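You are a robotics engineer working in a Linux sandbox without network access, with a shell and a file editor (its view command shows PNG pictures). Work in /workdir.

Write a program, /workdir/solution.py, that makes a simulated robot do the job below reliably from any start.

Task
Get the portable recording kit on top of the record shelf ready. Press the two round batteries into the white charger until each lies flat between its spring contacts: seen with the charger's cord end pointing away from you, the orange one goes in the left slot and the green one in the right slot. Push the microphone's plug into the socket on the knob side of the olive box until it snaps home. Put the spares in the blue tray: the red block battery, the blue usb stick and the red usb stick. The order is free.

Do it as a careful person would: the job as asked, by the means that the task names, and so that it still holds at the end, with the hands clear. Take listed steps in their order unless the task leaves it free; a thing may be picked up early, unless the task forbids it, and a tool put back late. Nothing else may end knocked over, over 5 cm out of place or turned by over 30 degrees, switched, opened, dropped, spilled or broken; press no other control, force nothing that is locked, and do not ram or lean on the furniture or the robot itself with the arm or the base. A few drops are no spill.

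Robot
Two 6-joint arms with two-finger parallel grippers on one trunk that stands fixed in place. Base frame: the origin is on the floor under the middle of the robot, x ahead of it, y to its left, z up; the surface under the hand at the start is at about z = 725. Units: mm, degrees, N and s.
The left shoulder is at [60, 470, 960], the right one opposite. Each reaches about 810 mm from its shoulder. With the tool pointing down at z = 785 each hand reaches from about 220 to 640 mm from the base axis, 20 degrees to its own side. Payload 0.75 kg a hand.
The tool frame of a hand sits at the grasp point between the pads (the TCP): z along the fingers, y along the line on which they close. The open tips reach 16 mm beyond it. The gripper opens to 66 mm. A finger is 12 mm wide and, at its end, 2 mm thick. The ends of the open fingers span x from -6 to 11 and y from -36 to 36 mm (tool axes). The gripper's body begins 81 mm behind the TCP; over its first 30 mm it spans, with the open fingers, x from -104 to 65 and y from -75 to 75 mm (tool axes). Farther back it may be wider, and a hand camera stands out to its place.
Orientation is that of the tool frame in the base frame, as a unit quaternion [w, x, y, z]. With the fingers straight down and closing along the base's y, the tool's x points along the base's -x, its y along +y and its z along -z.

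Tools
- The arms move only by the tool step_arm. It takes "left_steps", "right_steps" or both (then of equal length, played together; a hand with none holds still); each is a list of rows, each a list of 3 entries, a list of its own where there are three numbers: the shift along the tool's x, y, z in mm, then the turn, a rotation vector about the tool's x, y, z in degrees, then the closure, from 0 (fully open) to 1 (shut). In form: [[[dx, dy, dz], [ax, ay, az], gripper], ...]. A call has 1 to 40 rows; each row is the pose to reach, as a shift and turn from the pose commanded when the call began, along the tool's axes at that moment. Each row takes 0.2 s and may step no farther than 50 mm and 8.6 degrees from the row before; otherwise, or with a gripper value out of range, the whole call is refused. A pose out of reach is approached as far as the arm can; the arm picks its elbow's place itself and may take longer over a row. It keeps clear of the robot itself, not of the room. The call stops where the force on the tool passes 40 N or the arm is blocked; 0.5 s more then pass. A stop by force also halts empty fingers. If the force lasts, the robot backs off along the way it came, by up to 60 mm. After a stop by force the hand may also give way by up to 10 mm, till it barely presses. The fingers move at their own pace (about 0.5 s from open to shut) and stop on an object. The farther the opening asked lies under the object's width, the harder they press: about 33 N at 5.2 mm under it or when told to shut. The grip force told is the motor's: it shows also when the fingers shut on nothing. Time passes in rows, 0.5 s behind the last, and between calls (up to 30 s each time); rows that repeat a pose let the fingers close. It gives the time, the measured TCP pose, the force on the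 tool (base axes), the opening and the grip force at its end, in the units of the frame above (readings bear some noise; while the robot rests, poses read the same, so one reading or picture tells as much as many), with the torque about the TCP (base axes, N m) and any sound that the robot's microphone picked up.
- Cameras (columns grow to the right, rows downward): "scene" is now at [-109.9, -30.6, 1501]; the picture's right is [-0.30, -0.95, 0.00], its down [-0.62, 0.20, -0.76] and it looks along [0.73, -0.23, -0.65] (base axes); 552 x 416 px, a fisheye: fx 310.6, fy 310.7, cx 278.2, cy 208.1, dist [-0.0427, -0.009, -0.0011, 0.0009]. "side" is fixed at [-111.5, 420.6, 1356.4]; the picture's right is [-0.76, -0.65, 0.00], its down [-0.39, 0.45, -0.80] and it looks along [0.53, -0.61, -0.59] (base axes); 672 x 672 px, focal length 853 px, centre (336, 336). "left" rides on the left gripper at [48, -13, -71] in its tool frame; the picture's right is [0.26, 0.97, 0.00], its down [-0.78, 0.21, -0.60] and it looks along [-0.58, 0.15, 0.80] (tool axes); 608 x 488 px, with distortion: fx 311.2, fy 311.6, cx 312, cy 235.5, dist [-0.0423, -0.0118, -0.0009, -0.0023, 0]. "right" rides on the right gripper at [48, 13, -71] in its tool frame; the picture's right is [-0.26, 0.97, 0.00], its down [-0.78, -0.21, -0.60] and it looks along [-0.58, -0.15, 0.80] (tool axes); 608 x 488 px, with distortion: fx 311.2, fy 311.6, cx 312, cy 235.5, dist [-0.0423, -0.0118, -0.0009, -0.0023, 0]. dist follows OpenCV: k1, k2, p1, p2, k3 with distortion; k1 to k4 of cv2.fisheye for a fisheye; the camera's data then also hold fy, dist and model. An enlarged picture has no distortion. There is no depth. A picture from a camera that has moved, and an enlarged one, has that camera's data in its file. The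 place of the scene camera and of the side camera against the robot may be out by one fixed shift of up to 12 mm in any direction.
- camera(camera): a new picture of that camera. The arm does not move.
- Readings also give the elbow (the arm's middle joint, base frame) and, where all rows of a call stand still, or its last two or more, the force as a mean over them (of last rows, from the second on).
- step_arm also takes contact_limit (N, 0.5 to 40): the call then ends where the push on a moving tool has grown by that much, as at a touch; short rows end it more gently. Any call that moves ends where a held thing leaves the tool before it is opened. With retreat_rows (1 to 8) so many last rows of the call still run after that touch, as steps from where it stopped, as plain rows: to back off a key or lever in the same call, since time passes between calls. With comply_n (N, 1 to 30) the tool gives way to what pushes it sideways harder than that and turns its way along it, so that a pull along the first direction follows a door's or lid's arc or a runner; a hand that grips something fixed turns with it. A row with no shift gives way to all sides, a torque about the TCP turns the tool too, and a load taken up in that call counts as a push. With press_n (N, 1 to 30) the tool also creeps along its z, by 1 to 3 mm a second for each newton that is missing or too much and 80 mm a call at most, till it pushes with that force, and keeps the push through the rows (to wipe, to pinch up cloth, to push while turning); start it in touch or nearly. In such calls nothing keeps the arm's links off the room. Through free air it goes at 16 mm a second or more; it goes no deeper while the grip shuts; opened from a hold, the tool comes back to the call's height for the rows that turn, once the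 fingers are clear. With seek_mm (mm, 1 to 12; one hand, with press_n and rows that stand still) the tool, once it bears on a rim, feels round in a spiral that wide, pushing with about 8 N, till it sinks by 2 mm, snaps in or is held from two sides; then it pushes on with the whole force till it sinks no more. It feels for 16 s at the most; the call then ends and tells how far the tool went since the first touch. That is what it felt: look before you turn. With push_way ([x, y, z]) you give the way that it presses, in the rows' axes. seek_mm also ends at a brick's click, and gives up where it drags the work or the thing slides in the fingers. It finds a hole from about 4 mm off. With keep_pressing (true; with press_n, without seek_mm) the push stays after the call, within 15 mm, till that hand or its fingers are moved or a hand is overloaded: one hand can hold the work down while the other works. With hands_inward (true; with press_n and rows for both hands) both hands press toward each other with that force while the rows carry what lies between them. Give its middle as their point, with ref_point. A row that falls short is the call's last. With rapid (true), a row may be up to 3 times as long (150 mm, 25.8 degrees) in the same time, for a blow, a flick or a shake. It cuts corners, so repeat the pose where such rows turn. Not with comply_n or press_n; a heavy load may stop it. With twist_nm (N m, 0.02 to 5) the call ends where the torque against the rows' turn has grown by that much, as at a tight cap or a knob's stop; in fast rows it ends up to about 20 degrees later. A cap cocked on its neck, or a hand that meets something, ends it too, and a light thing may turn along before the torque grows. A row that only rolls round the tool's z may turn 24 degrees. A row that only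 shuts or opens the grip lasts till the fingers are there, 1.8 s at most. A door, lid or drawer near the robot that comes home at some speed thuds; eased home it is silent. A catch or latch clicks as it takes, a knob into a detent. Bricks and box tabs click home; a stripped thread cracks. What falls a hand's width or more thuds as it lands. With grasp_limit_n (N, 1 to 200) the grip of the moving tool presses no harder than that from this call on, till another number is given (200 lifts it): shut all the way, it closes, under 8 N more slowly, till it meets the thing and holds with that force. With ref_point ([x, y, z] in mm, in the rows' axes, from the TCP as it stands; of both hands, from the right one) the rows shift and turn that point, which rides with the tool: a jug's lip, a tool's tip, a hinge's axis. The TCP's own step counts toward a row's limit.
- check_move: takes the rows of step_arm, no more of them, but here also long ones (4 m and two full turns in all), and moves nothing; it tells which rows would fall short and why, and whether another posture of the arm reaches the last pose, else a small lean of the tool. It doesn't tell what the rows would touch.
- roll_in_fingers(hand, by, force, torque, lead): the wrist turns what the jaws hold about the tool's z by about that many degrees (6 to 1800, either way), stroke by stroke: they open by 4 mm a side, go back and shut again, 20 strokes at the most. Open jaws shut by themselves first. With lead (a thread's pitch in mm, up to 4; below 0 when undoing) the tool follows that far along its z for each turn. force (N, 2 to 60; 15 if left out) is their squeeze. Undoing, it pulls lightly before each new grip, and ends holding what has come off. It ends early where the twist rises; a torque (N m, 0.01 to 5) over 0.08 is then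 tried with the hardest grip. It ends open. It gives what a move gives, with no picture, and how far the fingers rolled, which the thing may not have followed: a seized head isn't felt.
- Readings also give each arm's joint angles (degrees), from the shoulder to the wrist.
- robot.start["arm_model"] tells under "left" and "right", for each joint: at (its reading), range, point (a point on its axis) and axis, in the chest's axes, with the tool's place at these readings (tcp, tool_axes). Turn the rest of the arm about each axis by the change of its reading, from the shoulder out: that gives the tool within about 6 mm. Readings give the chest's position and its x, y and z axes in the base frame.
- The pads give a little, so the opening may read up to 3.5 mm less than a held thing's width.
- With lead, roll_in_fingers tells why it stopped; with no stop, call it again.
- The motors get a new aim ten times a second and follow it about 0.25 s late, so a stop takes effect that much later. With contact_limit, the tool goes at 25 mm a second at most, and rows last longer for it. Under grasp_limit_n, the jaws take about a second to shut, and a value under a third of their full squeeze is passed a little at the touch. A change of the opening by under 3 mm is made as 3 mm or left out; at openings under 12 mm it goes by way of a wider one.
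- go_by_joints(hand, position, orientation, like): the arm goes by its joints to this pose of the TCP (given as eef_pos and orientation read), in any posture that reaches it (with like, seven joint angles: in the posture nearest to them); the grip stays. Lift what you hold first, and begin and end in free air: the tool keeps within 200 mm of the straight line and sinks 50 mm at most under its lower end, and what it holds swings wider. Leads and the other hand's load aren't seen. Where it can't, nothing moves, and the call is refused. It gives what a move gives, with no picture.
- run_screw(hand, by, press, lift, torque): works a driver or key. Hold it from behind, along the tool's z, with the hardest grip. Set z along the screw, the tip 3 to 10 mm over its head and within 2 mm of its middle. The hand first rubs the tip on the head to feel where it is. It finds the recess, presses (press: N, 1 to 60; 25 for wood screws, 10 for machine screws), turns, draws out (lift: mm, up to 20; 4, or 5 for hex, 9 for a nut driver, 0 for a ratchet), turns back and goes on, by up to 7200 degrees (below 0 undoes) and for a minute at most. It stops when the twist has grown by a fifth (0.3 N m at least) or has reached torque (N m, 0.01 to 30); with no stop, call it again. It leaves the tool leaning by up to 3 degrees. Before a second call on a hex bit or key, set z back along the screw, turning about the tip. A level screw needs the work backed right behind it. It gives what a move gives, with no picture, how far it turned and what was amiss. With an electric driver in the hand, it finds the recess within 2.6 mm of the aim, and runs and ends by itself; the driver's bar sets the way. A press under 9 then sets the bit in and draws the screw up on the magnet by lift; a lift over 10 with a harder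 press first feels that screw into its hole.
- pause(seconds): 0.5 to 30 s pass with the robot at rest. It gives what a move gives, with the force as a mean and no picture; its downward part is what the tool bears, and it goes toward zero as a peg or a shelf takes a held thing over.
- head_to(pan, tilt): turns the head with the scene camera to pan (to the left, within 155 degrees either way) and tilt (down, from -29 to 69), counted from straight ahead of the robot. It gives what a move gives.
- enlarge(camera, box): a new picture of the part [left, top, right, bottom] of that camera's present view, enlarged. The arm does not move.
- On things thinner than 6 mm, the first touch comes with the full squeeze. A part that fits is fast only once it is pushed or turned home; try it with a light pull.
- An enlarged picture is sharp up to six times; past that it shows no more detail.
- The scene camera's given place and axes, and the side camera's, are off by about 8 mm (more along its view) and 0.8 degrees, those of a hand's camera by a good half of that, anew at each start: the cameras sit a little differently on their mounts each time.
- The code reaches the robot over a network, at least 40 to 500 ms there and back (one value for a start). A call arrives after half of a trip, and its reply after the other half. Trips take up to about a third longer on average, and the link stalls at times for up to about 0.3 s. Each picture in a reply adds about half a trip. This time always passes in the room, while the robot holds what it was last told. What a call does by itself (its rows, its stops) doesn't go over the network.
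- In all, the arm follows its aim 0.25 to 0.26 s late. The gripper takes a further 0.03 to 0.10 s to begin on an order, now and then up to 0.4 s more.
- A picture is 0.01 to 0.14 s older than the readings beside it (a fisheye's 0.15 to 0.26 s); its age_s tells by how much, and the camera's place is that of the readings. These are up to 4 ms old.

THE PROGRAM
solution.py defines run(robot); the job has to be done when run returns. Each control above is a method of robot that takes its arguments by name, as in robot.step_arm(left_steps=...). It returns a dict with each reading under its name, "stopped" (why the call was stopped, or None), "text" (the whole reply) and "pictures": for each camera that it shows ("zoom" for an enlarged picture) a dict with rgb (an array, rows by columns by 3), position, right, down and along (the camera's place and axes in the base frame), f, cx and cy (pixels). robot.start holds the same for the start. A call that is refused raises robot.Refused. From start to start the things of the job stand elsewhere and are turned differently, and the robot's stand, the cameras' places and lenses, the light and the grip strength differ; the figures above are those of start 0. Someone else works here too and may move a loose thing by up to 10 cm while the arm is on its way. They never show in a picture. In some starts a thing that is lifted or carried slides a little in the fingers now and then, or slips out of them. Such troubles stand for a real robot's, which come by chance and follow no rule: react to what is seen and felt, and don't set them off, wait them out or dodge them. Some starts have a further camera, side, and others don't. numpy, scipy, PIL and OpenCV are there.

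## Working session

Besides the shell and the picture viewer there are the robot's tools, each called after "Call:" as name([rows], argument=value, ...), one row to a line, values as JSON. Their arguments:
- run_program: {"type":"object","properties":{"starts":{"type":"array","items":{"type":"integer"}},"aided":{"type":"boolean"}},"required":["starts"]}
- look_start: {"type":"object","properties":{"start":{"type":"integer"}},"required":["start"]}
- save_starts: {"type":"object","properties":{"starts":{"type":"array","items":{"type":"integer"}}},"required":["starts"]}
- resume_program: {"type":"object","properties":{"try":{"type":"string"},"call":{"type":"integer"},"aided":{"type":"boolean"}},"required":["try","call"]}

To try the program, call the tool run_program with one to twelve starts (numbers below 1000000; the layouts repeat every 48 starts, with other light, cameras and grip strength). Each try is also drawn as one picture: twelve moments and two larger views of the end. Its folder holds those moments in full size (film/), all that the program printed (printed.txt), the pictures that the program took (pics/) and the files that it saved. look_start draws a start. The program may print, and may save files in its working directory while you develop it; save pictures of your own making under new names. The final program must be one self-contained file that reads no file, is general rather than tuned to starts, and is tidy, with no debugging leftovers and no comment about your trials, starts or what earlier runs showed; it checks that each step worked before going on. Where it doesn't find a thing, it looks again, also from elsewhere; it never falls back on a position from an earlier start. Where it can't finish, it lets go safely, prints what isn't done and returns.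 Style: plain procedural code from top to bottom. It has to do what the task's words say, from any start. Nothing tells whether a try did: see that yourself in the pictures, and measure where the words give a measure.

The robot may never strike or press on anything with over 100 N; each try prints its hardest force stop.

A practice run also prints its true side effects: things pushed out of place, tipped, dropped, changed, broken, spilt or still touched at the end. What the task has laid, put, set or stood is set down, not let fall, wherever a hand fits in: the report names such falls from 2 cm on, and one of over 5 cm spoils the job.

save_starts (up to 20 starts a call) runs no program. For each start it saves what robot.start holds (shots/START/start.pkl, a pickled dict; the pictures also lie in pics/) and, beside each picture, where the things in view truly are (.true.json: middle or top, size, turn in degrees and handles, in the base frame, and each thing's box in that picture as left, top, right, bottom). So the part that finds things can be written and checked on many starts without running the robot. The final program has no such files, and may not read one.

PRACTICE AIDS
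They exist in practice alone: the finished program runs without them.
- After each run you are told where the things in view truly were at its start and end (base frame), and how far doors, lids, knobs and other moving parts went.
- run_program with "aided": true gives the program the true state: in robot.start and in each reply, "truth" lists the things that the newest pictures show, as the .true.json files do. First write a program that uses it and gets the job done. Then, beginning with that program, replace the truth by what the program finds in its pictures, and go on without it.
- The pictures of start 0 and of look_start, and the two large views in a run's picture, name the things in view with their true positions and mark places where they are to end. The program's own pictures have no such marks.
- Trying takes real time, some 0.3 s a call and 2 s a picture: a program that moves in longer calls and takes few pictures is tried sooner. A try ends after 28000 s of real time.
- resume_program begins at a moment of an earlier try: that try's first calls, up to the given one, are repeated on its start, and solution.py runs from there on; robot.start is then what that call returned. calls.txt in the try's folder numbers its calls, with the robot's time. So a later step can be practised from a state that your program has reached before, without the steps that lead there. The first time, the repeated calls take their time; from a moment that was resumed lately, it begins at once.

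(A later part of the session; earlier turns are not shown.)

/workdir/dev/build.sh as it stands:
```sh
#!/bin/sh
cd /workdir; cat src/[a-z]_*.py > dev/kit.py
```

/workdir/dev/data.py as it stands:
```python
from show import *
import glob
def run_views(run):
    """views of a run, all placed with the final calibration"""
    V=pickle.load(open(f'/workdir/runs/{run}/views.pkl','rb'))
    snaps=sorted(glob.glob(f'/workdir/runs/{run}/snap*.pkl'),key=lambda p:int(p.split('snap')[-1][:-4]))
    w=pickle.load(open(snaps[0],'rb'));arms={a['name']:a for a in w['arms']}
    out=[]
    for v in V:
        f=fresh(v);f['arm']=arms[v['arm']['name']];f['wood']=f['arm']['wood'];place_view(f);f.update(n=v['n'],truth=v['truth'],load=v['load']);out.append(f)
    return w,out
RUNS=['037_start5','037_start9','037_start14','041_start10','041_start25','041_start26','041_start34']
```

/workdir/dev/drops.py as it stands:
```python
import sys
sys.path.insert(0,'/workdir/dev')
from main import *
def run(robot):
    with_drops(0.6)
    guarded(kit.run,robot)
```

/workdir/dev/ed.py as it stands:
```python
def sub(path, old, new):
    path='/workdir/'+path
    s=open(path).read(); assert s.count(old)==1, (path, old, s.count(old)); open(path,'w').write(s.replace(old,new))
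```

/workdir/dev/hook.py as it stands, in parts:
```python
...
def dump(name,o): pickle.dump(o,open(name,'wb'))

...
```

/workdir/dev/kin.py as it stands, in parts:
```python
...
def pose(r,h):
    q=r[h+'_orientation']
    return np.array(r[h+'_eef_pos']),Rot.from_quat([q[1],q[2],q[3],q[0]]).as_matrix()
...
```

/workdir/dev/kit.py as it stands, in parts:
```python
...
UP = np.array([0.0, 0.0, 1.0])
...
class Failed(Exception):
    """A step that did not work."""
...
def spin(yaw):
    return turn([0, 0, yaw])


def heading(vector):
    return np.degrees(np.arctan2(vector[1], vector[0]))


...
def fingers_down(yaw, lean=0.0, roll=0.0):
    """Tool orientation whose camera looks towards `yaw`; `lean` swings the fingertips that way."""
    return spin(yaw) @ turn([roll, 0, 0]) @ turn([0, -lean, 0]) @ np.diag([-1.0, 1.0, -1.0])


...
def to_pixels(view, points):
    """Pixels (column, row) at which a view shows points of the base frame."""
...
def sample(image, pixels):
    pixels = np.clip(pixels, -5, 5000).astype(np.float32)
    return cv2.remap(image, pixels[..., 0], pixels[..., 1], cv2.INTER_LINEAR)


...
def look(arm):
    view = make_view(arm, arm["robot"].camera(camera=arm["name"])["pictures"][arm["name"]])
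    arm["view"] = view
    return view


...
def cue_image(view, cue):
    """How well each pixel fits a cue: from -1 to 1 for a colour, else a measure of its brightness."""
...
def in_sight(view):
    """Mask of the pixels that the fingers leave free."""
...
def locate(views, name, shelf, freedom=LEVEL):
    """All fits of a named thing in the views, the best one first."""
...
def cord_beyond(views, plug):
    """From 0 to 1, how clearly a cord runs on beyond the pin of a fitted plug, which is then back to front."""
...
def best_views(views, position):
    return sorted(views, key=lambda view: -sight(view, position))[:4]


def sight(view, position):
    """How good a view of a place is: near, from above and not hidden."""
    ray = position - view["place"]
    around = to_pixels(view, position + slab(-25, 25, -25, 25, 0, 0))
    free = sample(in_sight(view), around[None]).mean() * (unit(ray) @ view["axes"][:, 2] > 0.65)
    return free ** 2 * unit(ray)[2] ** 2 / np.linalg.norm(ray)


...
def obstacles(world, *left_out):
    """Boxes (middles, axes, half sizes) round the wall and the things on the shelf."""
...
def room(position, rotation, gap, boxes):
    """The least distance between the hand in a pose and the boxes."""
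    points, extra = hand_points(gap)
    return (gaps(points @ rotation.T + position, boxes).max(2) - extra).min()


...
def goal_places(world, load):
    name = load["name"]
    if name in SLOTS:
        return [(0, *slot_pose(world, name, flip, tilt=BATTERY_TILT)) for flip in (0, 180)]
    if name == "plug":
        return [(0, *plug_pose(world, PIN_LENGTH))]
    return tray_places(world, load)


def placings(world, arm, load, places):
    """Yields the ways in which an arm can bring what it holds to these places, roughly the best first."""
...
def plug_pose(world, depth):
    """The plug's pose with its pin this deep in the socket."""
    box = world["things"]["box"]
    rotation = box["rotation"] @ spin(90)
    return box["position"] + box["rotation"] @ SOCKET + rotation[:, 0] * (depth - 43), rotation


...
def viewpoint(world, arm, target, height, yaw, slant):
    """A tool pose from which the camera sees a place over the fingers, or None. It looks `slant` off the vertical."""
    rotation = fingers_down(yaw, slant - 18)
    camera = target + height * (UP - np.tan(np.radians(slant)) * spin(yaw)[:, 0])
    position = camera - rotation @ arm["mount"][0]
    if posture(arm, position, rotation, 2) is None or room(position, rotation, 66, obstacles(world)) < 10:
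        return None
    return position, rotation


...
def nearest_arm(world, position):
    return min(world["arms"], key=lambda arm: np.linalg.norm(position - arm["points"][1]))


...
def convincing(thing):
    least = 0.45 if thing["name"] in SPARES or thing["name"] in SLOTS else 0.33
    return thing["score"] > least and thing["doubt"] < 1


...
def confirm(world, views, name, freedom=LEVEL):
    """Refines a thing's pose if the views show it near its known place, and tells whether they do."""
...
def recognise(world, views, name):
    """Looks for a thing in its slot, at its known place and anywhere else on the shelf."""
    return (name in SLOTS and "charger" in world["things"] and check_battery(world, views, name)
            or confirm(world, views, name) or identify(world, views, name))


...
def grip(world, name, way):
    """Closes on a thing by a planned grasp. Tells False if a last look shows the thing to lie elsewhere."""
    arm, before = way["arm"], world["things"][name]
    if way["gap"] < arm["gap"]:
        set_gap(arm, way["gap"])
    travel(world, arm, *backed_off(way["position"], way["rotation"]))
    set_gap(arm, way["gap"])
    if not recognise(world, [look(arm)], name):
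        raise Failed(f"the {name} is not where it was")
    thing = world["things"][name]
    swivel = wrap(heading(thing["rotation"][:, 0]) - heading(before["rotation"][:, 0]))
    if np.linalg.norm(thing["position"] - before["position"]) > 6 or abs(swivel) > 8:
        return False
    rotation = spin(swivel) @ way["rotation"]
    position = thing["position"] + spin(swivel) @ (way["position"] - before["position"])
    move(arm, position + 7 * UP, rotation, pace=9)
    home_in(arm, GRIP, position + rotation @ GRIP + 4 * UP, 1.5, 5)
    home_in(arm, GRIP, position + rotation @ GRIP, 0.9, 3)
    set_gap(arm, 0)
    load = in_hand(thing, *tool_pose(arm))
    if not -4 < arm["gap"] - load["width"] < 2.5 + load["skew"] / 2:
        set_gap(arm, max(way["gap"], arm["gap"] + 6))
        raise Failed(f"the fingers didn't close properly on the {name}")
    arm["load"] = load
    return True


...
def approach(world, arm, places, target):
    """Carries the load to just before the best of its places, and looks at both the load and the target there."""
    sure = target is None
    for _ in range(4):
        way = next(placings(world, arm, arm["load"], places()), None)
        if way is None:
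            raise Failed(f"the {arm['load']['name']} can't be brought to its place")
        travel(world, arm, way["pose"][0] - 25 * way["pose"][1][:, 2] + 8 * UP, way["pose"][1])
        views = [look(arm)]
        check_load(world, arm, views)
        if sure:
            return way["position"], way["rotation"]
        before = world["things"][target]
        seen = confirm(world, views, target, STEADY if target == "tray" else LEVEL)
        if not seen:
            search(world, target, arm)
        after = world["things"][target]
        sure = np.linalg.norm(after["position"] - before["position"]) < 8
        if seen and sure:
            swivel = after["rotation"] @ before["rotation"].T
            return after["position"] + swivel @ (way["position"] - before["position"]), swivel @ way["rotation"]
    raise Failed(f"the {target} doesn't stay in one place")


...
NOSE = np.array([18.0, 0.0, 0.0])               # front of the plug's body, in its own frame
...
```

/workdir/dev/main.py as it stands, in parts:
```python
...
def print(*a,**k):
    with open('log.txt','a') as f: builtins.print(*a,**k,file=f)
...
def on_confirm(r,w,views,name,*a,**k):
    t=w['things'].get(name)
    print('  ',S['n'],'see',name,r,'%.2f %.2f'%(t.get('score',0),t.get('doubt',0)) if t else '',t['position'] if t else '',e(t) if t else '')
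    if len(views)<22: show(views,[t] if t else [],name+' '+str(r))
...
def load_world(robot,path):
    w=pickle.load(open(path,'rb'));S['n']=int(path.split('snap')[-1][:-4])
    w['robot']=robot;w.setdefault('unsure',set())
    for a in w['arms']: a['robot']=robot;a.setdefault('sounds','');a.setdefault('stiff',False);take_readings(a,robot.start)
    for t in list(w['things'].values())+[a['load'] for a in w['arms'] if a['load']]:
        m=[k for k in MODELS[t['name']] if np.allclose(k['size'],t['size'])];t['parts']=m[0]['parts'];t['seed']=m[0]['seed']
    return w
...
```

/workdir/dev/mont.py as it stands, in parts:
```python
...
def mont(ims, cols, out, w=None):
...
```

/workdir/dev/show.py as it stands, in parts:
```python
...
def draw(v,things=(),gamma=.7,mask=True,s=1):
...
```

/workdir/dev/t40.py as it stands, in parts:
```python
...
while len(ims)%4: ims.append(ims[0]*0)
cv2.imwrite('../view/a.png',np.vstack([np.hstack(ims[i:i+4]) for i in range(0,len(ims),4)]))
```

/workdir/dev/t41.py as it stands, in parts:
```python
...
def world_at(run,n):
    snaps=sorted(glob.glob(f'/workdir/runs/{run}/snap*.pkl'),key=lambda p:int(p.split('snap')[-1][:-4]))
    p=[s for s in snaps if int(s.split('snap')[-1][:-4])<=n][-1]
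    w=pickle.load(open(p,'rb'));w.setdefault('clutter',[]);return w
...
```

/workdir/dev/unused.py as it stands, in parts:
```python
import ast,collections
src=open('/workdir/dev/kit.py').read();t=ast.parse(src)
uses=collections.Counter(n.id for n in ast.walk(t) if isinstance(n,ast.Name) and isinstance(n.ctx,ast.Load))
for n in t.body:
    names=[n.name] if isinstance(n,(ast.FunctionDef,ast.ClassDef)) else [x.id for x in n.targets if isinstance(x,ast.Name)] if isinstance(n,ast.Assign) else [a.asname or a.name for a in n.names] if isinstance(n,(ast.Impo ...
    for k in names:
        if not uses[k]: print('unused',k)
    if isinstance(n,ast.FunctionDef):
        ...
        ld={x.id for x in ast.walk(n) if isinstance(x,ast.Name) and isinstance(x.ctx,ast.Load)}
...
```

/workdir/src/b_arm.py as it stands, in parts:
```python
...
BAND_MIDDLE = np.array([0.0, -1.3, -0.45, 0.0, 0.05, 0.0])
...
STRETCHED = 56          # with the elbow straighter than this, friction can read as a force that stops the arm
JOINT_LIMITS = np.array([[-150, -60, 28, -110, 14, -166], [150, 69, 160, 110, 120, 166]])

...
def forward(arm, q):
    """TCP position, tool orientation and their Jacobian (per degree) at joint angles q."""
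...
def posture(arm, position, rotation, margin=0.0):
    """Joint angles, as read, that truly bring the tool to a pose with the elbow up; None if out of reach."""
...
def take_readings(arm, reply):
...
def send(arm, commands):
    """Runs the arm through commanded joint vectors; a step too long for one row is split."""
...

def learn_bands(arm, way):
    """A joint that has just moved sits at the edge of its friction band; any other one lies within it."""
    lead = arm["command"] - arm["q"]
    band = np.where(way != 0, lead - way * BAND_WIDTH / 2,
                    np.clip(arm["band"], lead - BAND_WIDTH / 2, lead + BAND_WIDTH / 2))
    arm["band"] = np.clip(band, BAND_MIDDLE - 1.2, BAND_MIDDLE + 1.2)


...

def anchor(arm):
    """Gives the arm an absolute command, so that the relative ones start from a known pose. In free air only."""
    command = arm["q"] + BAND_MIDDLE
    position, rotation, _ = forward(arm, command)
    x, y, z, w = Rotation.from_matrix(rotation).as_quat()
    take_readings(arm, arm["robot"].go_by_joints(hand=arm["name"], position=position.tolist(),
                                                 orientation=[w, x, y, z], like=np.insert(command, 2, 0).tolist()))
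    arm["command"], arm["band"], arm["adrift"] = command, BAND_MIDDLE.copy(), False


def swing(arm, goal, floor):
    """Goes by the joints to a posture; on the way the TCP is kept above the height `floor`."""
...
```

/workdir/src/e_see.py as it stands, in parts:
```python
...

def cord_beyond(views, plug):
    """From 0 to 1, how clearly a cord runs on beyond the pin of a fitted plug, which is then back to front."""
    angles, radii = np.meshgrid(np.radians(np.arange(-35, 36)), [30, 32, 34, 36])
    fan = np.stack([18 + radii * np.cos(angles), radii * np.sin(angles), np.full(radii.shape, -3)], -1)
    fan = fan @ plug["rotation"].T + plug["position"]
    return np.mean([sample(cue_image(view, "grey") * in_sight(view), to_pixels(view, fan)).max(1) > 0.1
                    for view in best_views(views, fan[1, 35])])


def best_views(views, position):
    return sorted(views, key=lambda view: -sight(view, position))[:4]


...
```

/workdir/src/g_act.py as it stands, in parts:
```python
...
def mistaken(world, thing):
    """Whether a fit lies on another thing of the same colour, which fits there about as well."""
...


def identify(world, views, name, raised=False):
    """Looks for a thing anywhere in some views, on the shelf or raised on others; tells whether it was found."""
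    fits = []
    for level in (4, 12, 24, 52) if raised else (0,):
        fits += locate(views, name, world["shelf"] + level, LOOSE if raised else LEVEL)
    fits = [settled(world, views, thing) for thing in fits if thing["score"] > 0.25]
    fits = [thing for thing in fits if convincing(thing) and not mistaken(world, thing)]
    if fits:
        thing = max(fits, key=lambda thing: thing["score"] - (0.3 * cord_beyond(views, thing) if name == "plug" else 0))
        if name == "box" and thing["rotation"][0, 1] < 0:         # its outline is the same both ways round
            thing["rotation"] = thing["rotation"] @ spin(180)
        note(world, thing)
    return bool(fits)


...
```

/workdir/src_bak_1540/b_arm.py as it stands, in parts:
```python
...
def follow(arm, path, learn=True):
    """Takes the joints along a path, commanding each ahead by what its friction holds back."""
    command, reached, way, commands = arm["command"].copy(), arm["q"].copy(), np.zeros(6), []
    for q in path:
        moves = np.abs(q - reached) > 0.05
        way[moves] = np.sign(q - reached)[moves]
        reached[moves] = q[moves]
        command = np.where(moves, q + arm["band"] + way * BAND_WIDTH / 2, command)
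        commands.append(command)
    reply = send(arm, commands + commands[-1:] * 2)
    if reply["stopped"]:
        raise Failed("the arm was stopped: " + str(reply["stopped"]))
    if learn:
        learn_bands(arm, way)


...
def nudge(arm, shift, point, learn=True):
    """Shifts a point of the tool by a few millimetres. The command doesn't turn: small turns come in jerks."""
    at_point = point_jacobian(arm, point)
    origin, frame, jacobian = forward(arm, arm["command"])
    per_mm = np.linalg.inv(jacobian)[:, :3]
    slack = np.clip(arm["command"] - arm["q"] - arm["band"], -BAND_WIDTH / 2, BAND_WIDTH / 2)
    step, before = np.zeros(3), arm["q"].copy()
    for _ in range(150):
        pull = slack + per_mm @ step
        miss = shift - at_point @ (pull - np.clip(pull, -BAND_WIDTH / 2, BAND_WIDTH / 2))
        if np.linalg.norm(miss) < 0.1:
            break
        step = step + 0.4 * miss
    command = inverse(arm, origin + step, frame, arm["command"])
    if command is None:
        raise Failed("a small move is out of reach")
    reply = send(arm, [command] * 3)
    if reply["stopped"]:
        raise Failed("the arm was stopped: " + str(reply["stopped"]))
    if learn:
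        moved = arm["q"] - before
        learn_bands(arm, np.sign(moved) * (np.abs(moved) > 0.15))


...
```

```bash
cd /workdir && cp src_bak_1540/b_arm.py src/b_arm.py && cd dev && python3 - <<'EOF'
from ed import sub
sub('src/b_arm.py','''JOINT_LIMITS =''','''STRETCHED = 58                                               # elbow angle under which the arm counts as stretched
JOINT_LIMITS =''')
sub('src/b_arm.py','''def learn_bands(arm, way):''','''def anchor(arm, command):
    """Gives the arm an absolute command, so that the relative ones start from a known pose."""
    position, rotation, _ = forward(arm, command)
    x, y, z, w = Rotation.from_matrix(rotation).as_quat()
    reply = arm["robot"].go_by_joints(hand=arm["name"], position=position.tolist(), orientation=[w, x, y, z],
                                      like=np.insert(command, 2, 0).tolist())
    take_readings(arm, reply)
    arm["command"], arm["adrift"] = command, False
    if reply["stopped"]:
        arm["command"], arm["adrift"] = arm["q"].copy(), True
    if reply["stopped"] or np.abs(command - arm["q"] - BAND_MIDDLE).max() > 3.5:
        raise Failed("the arm is blocked")


def drive(arm, commands):
    """Runs the arm through commands to their end.

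    In a stretched arm the joints' friction alone can read as a force that stops the rows. The rest of the way is
    then gone by the joints, one short step at a time.
    """
    stopped = send(arm, commands + commands[-1:] * 2)["stopped"]
    if stopped:
        if "force" not in stopped or arm["q"][2] > STRETCHED:
            raise Failed("the arm was stopped: " + stopped)
        for command in commands[np.abs(np.array(commands) - arm["q"] - BAND_MIDDLE).sum(1).argmin():]:
            anchor(arm, command)


def learn_bands(arm, way):''')
sub('src/b_arm.py','''    reply = send(arm, commands + commands[-1:] * 2)
    if reply["stopped"]:
        raise Failed("the arm was stopped: " + str(reply["stopped"]))
    if learn:
        learn_bands(arm, way)''','''    drive(arm, commands)
    if learn:
        learn_bands(arm, way)''')
sub('src/b_arm.py','''    reply = send(arm, [command] * 3)
    if reply["stopped"]:
        raise Failed("the arm was stopped: " + str(reply["stopped"]))
''','''    drive(arm, [command])
''')
sub('src/b_arm.py','''def anchor(arm):
    """Gives the arm an absolute command, so that the relative ones start from a known pose. In free air only."""
    command = arm["q"] + BAND_MIDDLE
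    position, rotation, _ = forward(arm, command)
    x, y, z, w = Rotation.from_matrix(rotation).as_quat()
    take_readings(arm, arm["robot"].go_by_joints(hand=arm["name"], position=position.tolist(),
                                                 orientation=[w, x, y, z], like=np.insert(command, 2, 0).tolist()))
    arm["command"], arm["band"], arm["adrift"] = command, BAND_MIDDLE.copy(), False


''','')
sub('src/b_arm.py','''        anchor(arm)
''','''        anchor(arm, arm["q"] + arm["band"])
''')
sub('src/g_act.py','''        anchor(arm)
''','''        anchor(arm, arm["q"] + arm["band"])
''')
sub('src/g_act.py','''    if posture(arm, position, rotation, 2) is None or room(position, rotation, 66, obstacles(world)) < 10:
''','''    q = posture(arm, position, rotation, 2)
    if q is None or q[2] < 42 or room(position, rotation, 66, obstacles(world)) < 10:
''')
sub('src/g_act.py','''    if not recognise(world, [look(arm)], name):
        raise Failed(f"the {name} is not where it was")
''','''    views = [look(arm)]
    if not (confirm(world, views, name) or recognise(world, views, name)):
        raise Failed(f"the {name} is not where it was")
''')
sub('dev/main.py',"a.setdefault('stiff',False);","")
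EOF
sh build.sh
cat > t42.py <<'EOF'
from t41 import *
import kit
def count(w,arm,target,height,lim):
    out=[];b=heading(target-arm['points'][1])
    for side in (0,45,-45,80,-80):
        for s in (15,25,35,45):
            R=fingers_down(b+side,s-18);cam=target+height*(UP-np.tan(np.radians(s))*spin(b+side)[:,0]);p=cam-R@arm['mount'][0]
            q=posture(arm,p,R,2)
            if q is not None and q[2]>=lim and room(p,R,66,obstacles(w))>=10: out.append('%d/%d'%(side,s));break
    return ' '.join(out)
for run in ('049_start62','049_start58'):
    w=world_at(run,49)
    for n in ('red usb stick','tray','charger','box'):
        t=w['things'][n]['position'];a=nearest_arm(w,t)
        for h in (130,200): print(run[-2:],n,t.round(),a['name'],h,'|',count(w,a,t,h,0),'|',count(w,a,t,h,42))
    t=w['things']['charger']['position'];a=w['arms'][0];print('left charger',count(w,a,t,130,0),'|',count(w,a,t,130,42))
    for a in w['arms']:
        for back,aside in ((380,50),(380,280),(200,170)):
            t=np.array([w['wall'][0][0]-back,aside*a['side'],725]);print('search',a['name'],t.round(),count(w,a,t,260,0),'|',count(w,a,t,260,42))
    position, rotation = plug_pose(w, -10);position=position+rotation[:,0]*65
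    target, bearing = position + rotation @ NOSE, heading(rotation[:, 0]);h=w['arms'][0]
    print([ (an,s,round(posture(h,*p)[2])) for an,s in product((65,55,45),(52,58,63)) for p in [viewpoint(w,h,target,185,bearing-an,s)] if p])
EOF
python3 t42.py
```

```text
62 red usb stick [622.  69. 728.] left 130 | 0/45 45/45 | 0/45
62 red usb stick [622.  69. 728.] left 200 | 0/35 45/45 | 0/35 45/45
62 tray [569. 168. 731.] left 130 | 0/25 45/25 -45/25 80/15 | 0/25 45/25 -45/25 80/15
62 tray [569. 168. 731.] left 200 | 0/25 45/25 -45/25 80/15 | 0/25 45/25 -45/25 80/25
62 charger [481. -52. 739.] right 130 | 0/25 45/25 -45/15 -80/15 | 0/25 45/25 -45/25 -80/15
62 charger [481. -52. 739.] right 200 | 0/15 45/25 -45/15 -80/15 | 0/25 45/25 -45/25 -80/25
62 box [ 569. -231.  750.] right 130 | 0/25 45/15 -45/25 80/15 -80/15 | 0/25 45/15 -45/25 80/15 -80/15
62 box [ 569. -231.  750.] right 200 | 0/25 45/15 -45/15 80/15 -80/15 | 0/25 45/15 -45/15 -80/15
left charger 0/35 45/45 -45/45 | 0/45 45/45
search left [410.  50. 725.] 0/15 45/15 -45/15 80/15 -80/15 | 0/15 45/15 -45/15 80/15 -80/15
search left [410. 280. 725.] 0/15 45/15 -45/15 80/15 -80/15 | 0/15 45/15 -45/15 80/15 -80/15
search left [590. 170. 725.] 0/25 45/25 -45/25 | 0/25 45/25 -45/25
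search right [410. -50. 725.] 0/15 45/15 -45/15 80/15 -80/15 | 0/15 45/15 -45/15 80/15 -80/15
search right [ 410. -280.  725.] 0/15 45/15 -45/15 80/15 -80/15 | 0/15 45/15 -45/15 80/15 -80/15
search right [ 590. -170.  725.] 0/25 45/25 -45/25 | 0/25 45/25 -45/25
[(65, 52, 62), (65, 58, 86), (65, 63, 106), (55, 52, 66), (55, 58, 91), (45, 52, 66), (45, 58, 90)]
58 red usb stick [626.  73. 728.] left 130 | 0/45 45/45 | 0/45
58 red usb stick [626.  73. 728.] left 200 | 0/35 45/45 | 0/35 45/45
58 tray [545. 192. 731.] left 130 | 0/15 45/15 -45/15 80/15 -80/15 | 0/25 45/15 -45/25 80/15 -80/15
58 tray [545. 192. 731.] left 200 | 0/15 45/15 -45/15 80/15 -80/15 | 0/15 45/15 -45/15 80/15 -80/15
58 charger [485. -47. 739.] right 130 | 0/25 45/25 -45/25 -80/15 | 0/25 45/35 -45/25 -80/25
58 charger [485. -47. 739.] right 200 | 0/25 45/25 -45/25 -80/15 | 0/25 45/25 -45/25
58 box [ 572. -227.  750.] right 130 | 0/25 45/25 -45/25 80/25 -80/25 | 0/25 45/25 -45/25 80/25 -80/25
58 box [ 572. -227.  750.] right 200 | 0/25 45/15 -45/25 80/15 -80/15 | 0/25 45/25 -45/25 -80/15
left charger 0/35 45/45 -45/45 | 0/45 45/45
search left [416.  50. 725.] 0/15 45/15 -45/15 80/15 -80/15 | 0/15 45/15 -45/15 80/15 -80/15
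search left [416. 280. 725.] 0/15 45/15 -45/15 80/15 -80/15 | 0/15 45/15 -45/15 80/15 -80/15
search left [596. 170. 725.] 0/25 45/25 -45/25 | 0/25 45/25 -45/35
search right [416. -50. 725.] 0/15 45/15 -45/15 80/15 -80/15 | 0/15 45/15 -45/15 80/15 -80/15
search right [ 416. -280.  725.] 0/15 45/15 -45/15 80/15 -80/15 | 0/15 45/15 -45/15 80/15 -80/15
search right [ 596. -170.  725.] 0/25 45/25 -45/25 | 0/25 45/35 -45/25
[(65, 52, 59), (65, 58, 85), (65, 63, 105), (55, 52, 64), (55, 58, 89), (45, 52, 64), (45, 58, 89)]
```

```bash
cd /workdir/dev && cat > t43.py <<'EOF'
from t41 import *
ims=[]
run='049_start56';_,V=run_views(run)
for ns in ((406,408),(411,),(479,481),(484,)):
    vs=[v for v in V if v['n'] in ns];w=world_at(run,ns[-1])
    fits=locate(vs,'plug',w['shelf'])[:4]
    print(ns,[('%.2f %.2f'%(t['score'],cord_beyond(vs,t)),err(t,vs[0]['truth'])) for t in fits])
    for v in vs:
        t=w['things']['plug']
        p=to_pixels(v,t['position']).astype(int)
        im=draw(v,[],mask=False,gamma=.6)
        im=cv2.copyMakeBorder(im,130,130,130,130,0)
        im=cv2.resize(im[p[1]:p[1]+260,p[0]:p[0]+260],None,fx=1.6,fy=1.6,interpolation=cv2.INTER_CUBIC)
        cv2.putText(im,'%s %d'%(run[-2:],v['n']),(5,20),0,.6,(0,255,255),2)
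        ims.append(im)
mont(ims,3,'../view/a.png')
EOF
python3 t43.py
```

```text
(406, 408) [('0.51 1.00', array([   1.83,    1.63,    2.28, -179.03])), ('0.49 1.00', array([1.65, 2.32, 2.28, 0.1 ])), ('0.38 1.00', array([202.39, 125.24,   2.28, 165.65])), ('0.37 1.00', array([202.11, 126.31,   2.28, -11.97]))]
(411,) [('0.62 0.00', array([-184.87, -101.19,    2.28,  -17.75])), ('0.59 0.50', array([ 3.31, -1.31,  2.28,  2.01])), ('0.43 0.00', array([-184.91,  -96.42,    2.28,  163.06])), ('0.43 1.00', array([  3.03,  -2.52,   2.28, 179.91]))]
(479, 481) [('0.56 0.50', array([-159.6 ,   26.02,    2.28, -109.71])), ('0.50 1.00', array([ 148.58,   10.22,    2.28, -102.31])), ('0.49 0.00', array([-160.53,   35.49,    2.28,   76.01])), ('0.45 0.50', array([ 9.75,  2.32,  2.28, -2.92]))]
(484,) [('0.57 0.00', array([ 6.72,  0.05,  2.28, -2.4 ])), ('0.46 0.00', array([  7.78,   0.22,   2.28, 178.18]))]
```

View /workdir/view/a.png

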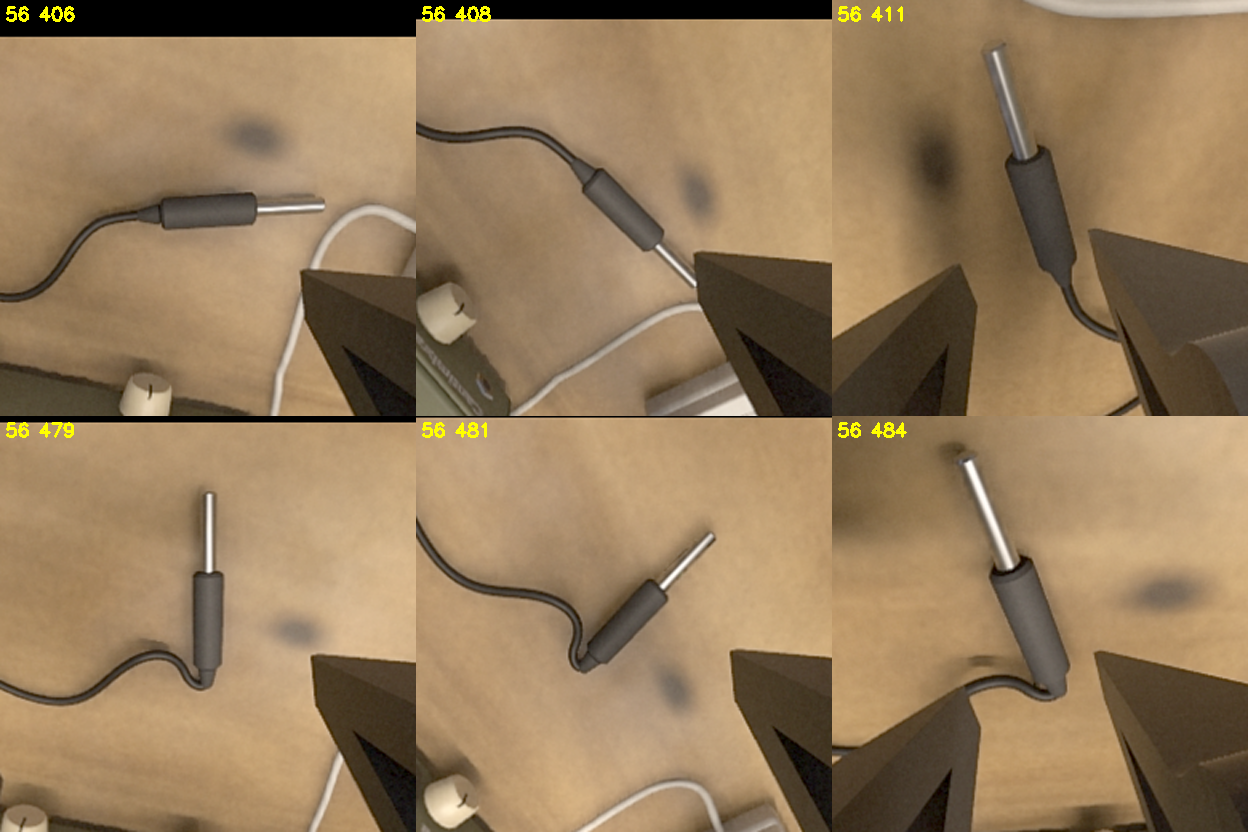

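```bash
cd /workdir/dev && cat > t44.py <<'EOF'
from t41 import *
import os
def shine(views,plug):
    out=[]
    for v in best_views(views,plug['position']):
        P=np.stack(np.broadcast_arrays(np.r_[np.arange(-12,13,3),np.arange(22,42,2)][:,None],np.linspace(-4,4,17)[None,:],0),-1)@plug['rotation'].T+plug['position']
        px=to_pixels(v,P);free=sample(in_sight(v),px).min(1)>.99
        blue=sample(v['rgb'][...,2].astype(np.float32),px);grey=sample(cue_image(v,'grey'),px)>0
        body=np.median(blue[:9]);pin=(blue*grey)[9:].max(1)[free[9:]]
        if len(pin)>3: out.append(np.log((np.median(pin)+10)/(body+10)))
    return out
rows=[]
for run in sorted(glob.glob('/workdir/runs/04[3-9]_*')):
    run=os.path.basename(run)
    try: w,V=run_views(run)
    except Exception: continue
    groups=[[v for v in V if v['n']<=49]]
    if run[:3] in('048','049'):
        L=[v for v in V if v['n']>49 and v['load'] is None and any('microphone plug' in t['name'] and t['centre'][2]<735 and sight(v,np.array(t['centre']))>.002 for t in v['truth'])]
        groups+=[[v] for v in L[-8:]]
    for vs in groups:
        for t in locate(vs,'plug',w['shelf']):
            if not convincing(t): continue
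            e=err(t,vs[-1]['truth'] if len(vs)==1 else [x for v in vs for x in v['truth']])
            kind='false' if e is None or np.linalg.norm(e[:2])>15 else 'right' if abs(e[3])<30 else 'back'
            s=shine(vs,t);rows.append((run,vs[-1]['n'],len(vs),kind,t['score'],np.mean(s) if s else 0,np.max(s) if s else 0,cord_beyond(vs,t)))
pickle.dump(rows,open('rows44.pkl','wb'))
for many in (True,False):
  for k in ('right','back','false'):
    R=np.array([r[4:] for r in rows if r[3]==k and (r[2]>1)==many])
    if len(R): print(many,k,len(R),'score',np.percentile(R[:,0],[0,50,100]),'mean',np.percentile(R[:,1],[0,5,50,95,100]),'max',np.percentile(R[:,2],[0,5,50,95,100]))
EOF
timeout 570 python3 t44.py
```

```text
True right 42 score [0.45 0.52 0.62] mean [0.88 0.95 1.14 1.29 1.32] max [1.08 1.14 1.34 1.58 1.64]
True back 41 score [0.33 0.42 0.54] mean [-1.5  -1.19 -0.24  0.16  0.28] max [-0.04  0.02  0.26  0.49  0.65]
True false 33 score [0.33 0.35 0.48] mean [0.05 0.12 0.34 1.7  1.81] max [0.08 0.17 0.53 1.82 1.93]
False right 47 score [0.44 0.54 0.69] mean [0.   0.12 1.39 1.6  1.7 ] max [0.   0.12 1.39 1.6  1.7 ]
False back 47 score [0.35 0.44 0.71] mean [-1.81 -1.63 -0.07  0.13  0.56] max [-1.81 -1.63 -0.07  0.13  0.56]
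False false 109 score [0.33 0.4  0.64] mean [-1.99 -0.16  0.38  1.65  1.74] max [-1.99 -0.16  0.38  1.65  1.74]
```

```bash
cd /workdir/dev && python3 - <<'EOF'
from ed import sub
import re
s=open('/workdir/src/e_see.py').read()
a=s.index('def cord_beyond');b=s.index('def best_views')
s=s[:a]+'''def pin_shine(views, plug):
    """From 0 to 1, how clearly a thin bright streak shows where a fitted plug has its pin. A cord is dull."""
    def row(view, along, across):
        points = np.stack(np.broadcast_arrays(along[:, None], across, 0), -1) @ plug["rotation"].T + plug["position"]
        level = view["rgb"][..., 2] * (cue_image(view, "grey") > 0) * in_sight(view)
        return np.median(sample(level, to_pixels(view, points)).max(1)) + 10

    pin, body, shines = np.arange(21, 40, 2), np.arange(-12, 13, 3), []
    for view in best_views(views, plug["position"]):
        dull = max(row(view, body, [0]), row(view, pin, [-8, 8]))
        shines.append(np.log(row(view, pin, np.linspace(-4, 4, 17)) / dull))
    return np.clip(shines, 0, 1).mean()


'''+s[b:]
open('/workdir/src/e_see.py','w').write(s)
sub('src/g_act.py','''thing["score"] - (0.3 * cord_beyond(views, thing) if name == "plug" else 0))''','''thing["score"] + (0.5 * pin_shine(views, thing) if name == "plug" else 0))''')
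s=open('t44.py').read()
s=s.replace("s=shine(vs,t);rows.append((run,vs[-1]['n'],len(vs),kind,t['score'],np.mean(s) if s else 0,np.max(s) if s else 0,cord_beyond(vs,t)))","s=pin_shine(vs,t);rows.append((run,vs[-1]['n'],len(vs),kind,t['score'],s,t['score']+.5*s))")
s+='''
from itertools import groupby
for k,g in groupby(rows,lambda r:r[:3]):
    g=list(g);b=max(g,key=lambda r:r[6])
    if b[3]!='right': print(k,[(r[3],round(r[4],2),round(r[5],2)) for r in g])
'''
open('t44.py','w').write(s)
EOF
sh build.sh; timeout 570 python3 t44.py
```

```text
True right 42 score [0.45 0.52 0.62] mean [0.54 0.64 0.95 1.   1.  ] max [0.75 0.78 0.99 1.08 1.12]
True back 41 score [0.33 0.42 0.54] mean [0.   0.   0.04 0.12 0.14] max [0.33 0.36 0.44 0.57 0.58]
True false 33 score [0.33 0.35 0.48] mean [0.   0.   0.02 1.   1.  ] max [0.34 0.34 0.41 0.9  0.92]
False right 47 score [0.44 0.54 0.69] mean [0.   0.31 1.   1.   1.  ] max [0.46 0.66 1.01 1.13 1.19]
False back 47 score [0.35 0.44 0.71] mean [0.   0.   0.   0.06 0.49] max [0.35 0.37 0.45 0.64 0.71]
False false 109 score [0.33 0.4  0.64] mean [0.   0.   0.07 1.   1.  ] max [0.33 0.35 0.51 0.89 0.96]
('047_start20', 48, 22) [('right', np.float64(0.47), np.float32(0.77)), ('back', np.float64(0.4), np.float32(0.11)), ('false', np.float64(0.37), np.float32(1.0)), ('false', np.float64(0.34), np.float32(0.0))]
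('048_start52', 48, 22) [('right', np.float64(0.46), np.float32(0.81)), ('back', np.float64(0.46), np.float32(0.06)), ('false', np.float64(0.45), np.float32(0.94)), ('false', np.float64(0.35), np.float32(0.0))]
('048_start57', 331, 1) [('right', np.float64(0.5), np.float32(0.3)), ('false', np.float64(0.47), np.float32(0.37)), ('back', np.float64(0.44), np.float32(0.0))]
('049_start59', 375, 1) [('right', np.float64(0.61), np.float32(0.0)), ('false', np.float64(0.61), np.float32(0.55)), ('false', np.float64(0.54), np.float32(0.53)), ('false', np.float64(0.51), np.float32(0.0)), ('false', np.float64(0.46), np.float32(1.0)), ('back', np.float64(0.44), np.float32(0.0)), ('false', np.float64(0.43), np.float32(0.0)), ('false', np.float64(0.42), np.float32(0.06)), ('false', np.float64(0.41), np.float32(0.0)), ('false', np.float64(0.39), np.float32(0.0)), ('false', np.float64(0.36), np.float32(0.35))]
```

```bash
cd /workdir/dev && cat > t45.py <<'EOF'
from t41 import *
ims=[]
for run,ns in (('047_start20',range(50)),('048_start52',range(50)),('049_start56',(479,481)),('049_start56',(411,)),('049_start59',(375,))):
    w,V=run_views(run);vs=[v for v in V if v['n'] in ns]
    for t in locate(vs,'plug',w['shelf'])[:4]:
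        if not convincing(t): continue
        e=err(t,[x for v in vs for x in v['truth']])
        if np.linalg.norm(e[:2])<15: continue
        v=best_views(vs,t['position'])[0]
        p=to_pixels(v,t['position']).astype(int)
        im=draw(v,[t],mask=False,gamma=.6,s=2)
        im=cv2.copyMakeBorder(im,150,150,150,150,0)
        im=im[2*p[1]:2*p[1]+300,2*p[0]:2*p[0]+300].copy()
        cv2.putText(im,'%s %.2f %.2f'%(run[-2:],t['score'],pin_shine(vs,t)),(5,20),0,.6,(0,255,255),2)
        ims.append(im)
mont(ims,4,'../view/a.png')
EOF
python3 t45.py
```

```text
(no output)
```

View /workdir/view/a.png

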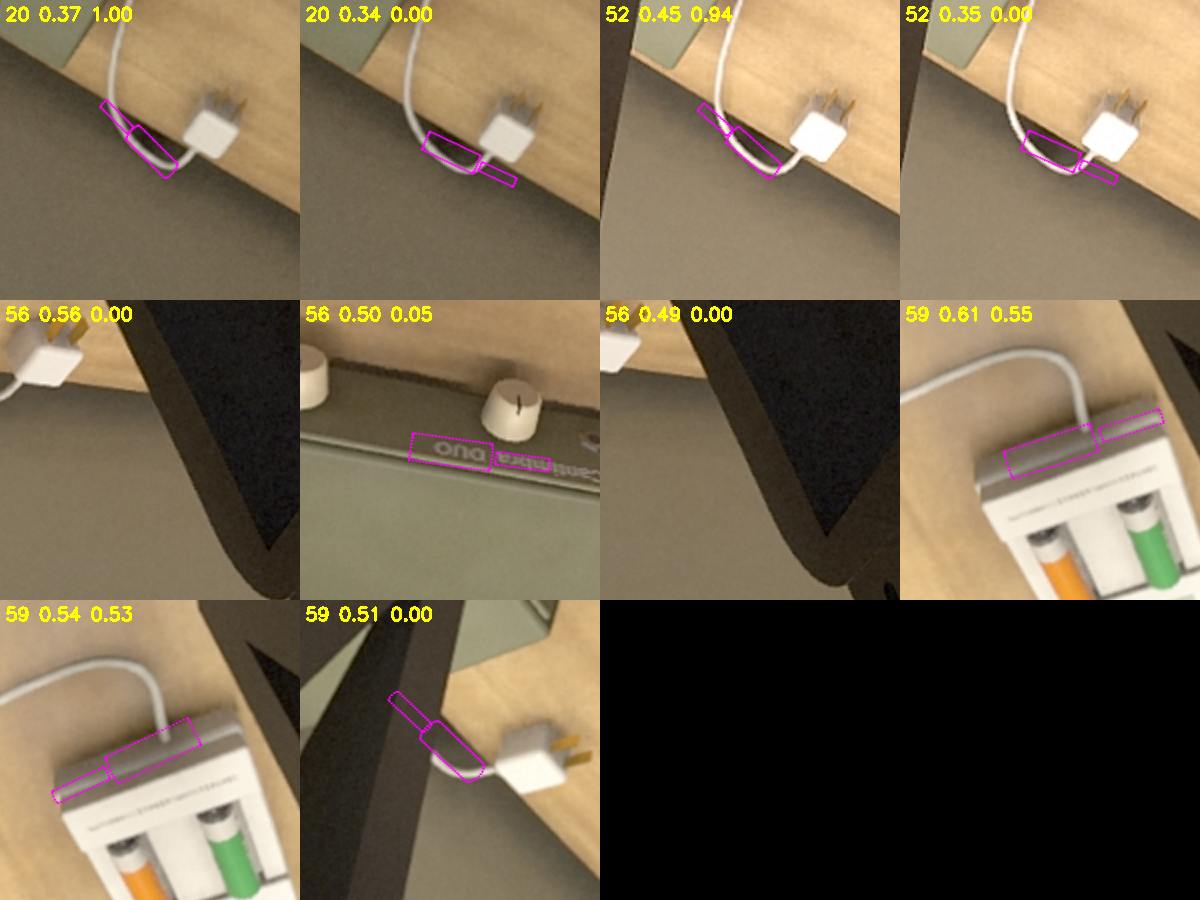

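```bash
cd /workdir/dev && python3 - <<'EOF'
from ed import sub
s=open('/workdir/src/e_see.py').read()
a=s.index('def pin_shine');b=s.index('def best_views')
s=s[:a]+'''def plug_likeness(views, plug):
    """From 0 to 1: a plug that is fitted rightly has wood to both sides, and its pin shows as a thin bright streak."""
    def strip(view, image, along, across):
        points = np.stack(np.broadcast_arrays(along[:, None], across, 0), -1) @ plug["rotation"].T + plug["position"]
        return np.median(sample(image * in_sight(view), to_pixels(view, points)).max(1))

    pin, body, marks = np.arange(21, 40, 2), np.arange(-12, 13, 3), []
    for view in best_views(views, plug["position"]):
        level = view["rgb"][..., 2] * (cue_image(view, "grey") > 0)
        dull = max(strip(view, level, body, [0]), strip(view, level, pin, [-8, 8]))
        marks.append(np.log((strip(view, level, pin, np.linspace(-4, 4, 17)) + 10) / (dull + 10)))
        marks.append(min(strip(view, cue_image(view, "bare") > 0, body, [aside]) for aside in (-12, 12)))
    return np.clip(marks, 0, 1).mean()


'''+s[b:]
open('/workdir/src/e_see.py','w').write(s)
sub('src/g_act.py','''thing["score"] + (0.5 * pin_shine(views, thing) if name == "plug" else 0))''','''thing["score"] + (plug_likeness(views, thing) if name == "plug" else 0))''')
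s=open('t44.py').read()
s=s.replace("pin_shine","plug_likeness").replace("+.5*s","+s")
open('t44.py','w').write(s)
EOF
sh build.sh; timeout 570 python3 t44.py | sed 's/np.float[0-9]*//g'
```

```text
True right 42 score [0.45 0.52 0.62] mean [0.74 0.8  0.97 1.   1.  ] max [1.25 1.28 1.49 1.58 1.62]
True back 41 score [0.33 0.42 0.54] mean [0.4  0.5  0.52 0.56 0.57] max [0.81 0.85 0.94 1.07 1.08]
True false 33 score [0.33 0.35 0.48] mean [0.   0.   0.02 0.5  0.5 ] max [0.34 0.34 0.43 0.9  0.92]
False right 47 score [0.44 0.54 0.69] mean [0.5  0.66 1.   1.   1.  ] max [0.96 1.16 1.5  1.63 1.69]
False back 47 score [0.35 0.44 0.71] mean [0.27 0.5  0.5  0.53 0.74] max [0.84 0.86 0.94 1.14 1.21]
False false 109 score [0.33 0.4  0.64] mean [0.   0.   0.05 0.5  0.59] max [0.33 0.35 0.52 0.9  1.13]
('049_start59', 375, 1) [('right', (0.61), (0.5)), ('false', (0.61), (0.28)), ('false', (0.54), (0.59)), ('false', (0.51), (0.0)), ('false', (0.46), (0.5)), ('back', (0.44), (0.5)), ('false', (0.43), (0.0)), ('false', (0.42), (0.03)), ('false', (0.41), (0.0)), ('false', (0.39), (0.0)), ('false', (0.36), (0.18))]
```

```bash
cd /workdir/dev && python3 - <<'EOF'
from ed import sub
sub('src/g_act.py','''    fits = [thing for thing in fits if convincing(thing) and not mistaken(world, thing)]
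    if fits:
        thing = max(fits, key=lambda thing: thing["score"] + (plug_likeness(views, thing) if name == "plug" else 0))
''','''    if name == "plug":
        fits = [dict(thing, score=thing["score"] + plug_likeness(views, thing) - 0.6) for thing in fits]
    fits = [thing for thing in fits if convincing(thing) and not mistaken(world, thing)]
    if fits:
        thing = max(fits, key=lambda thing: thing["score"])
''')
EOF
sh build.sh; cd ..; python3 dev/unused.py; awk 'length>120' src/*.py; cp dev/drops.py solution.py
```

```text
unused run
```

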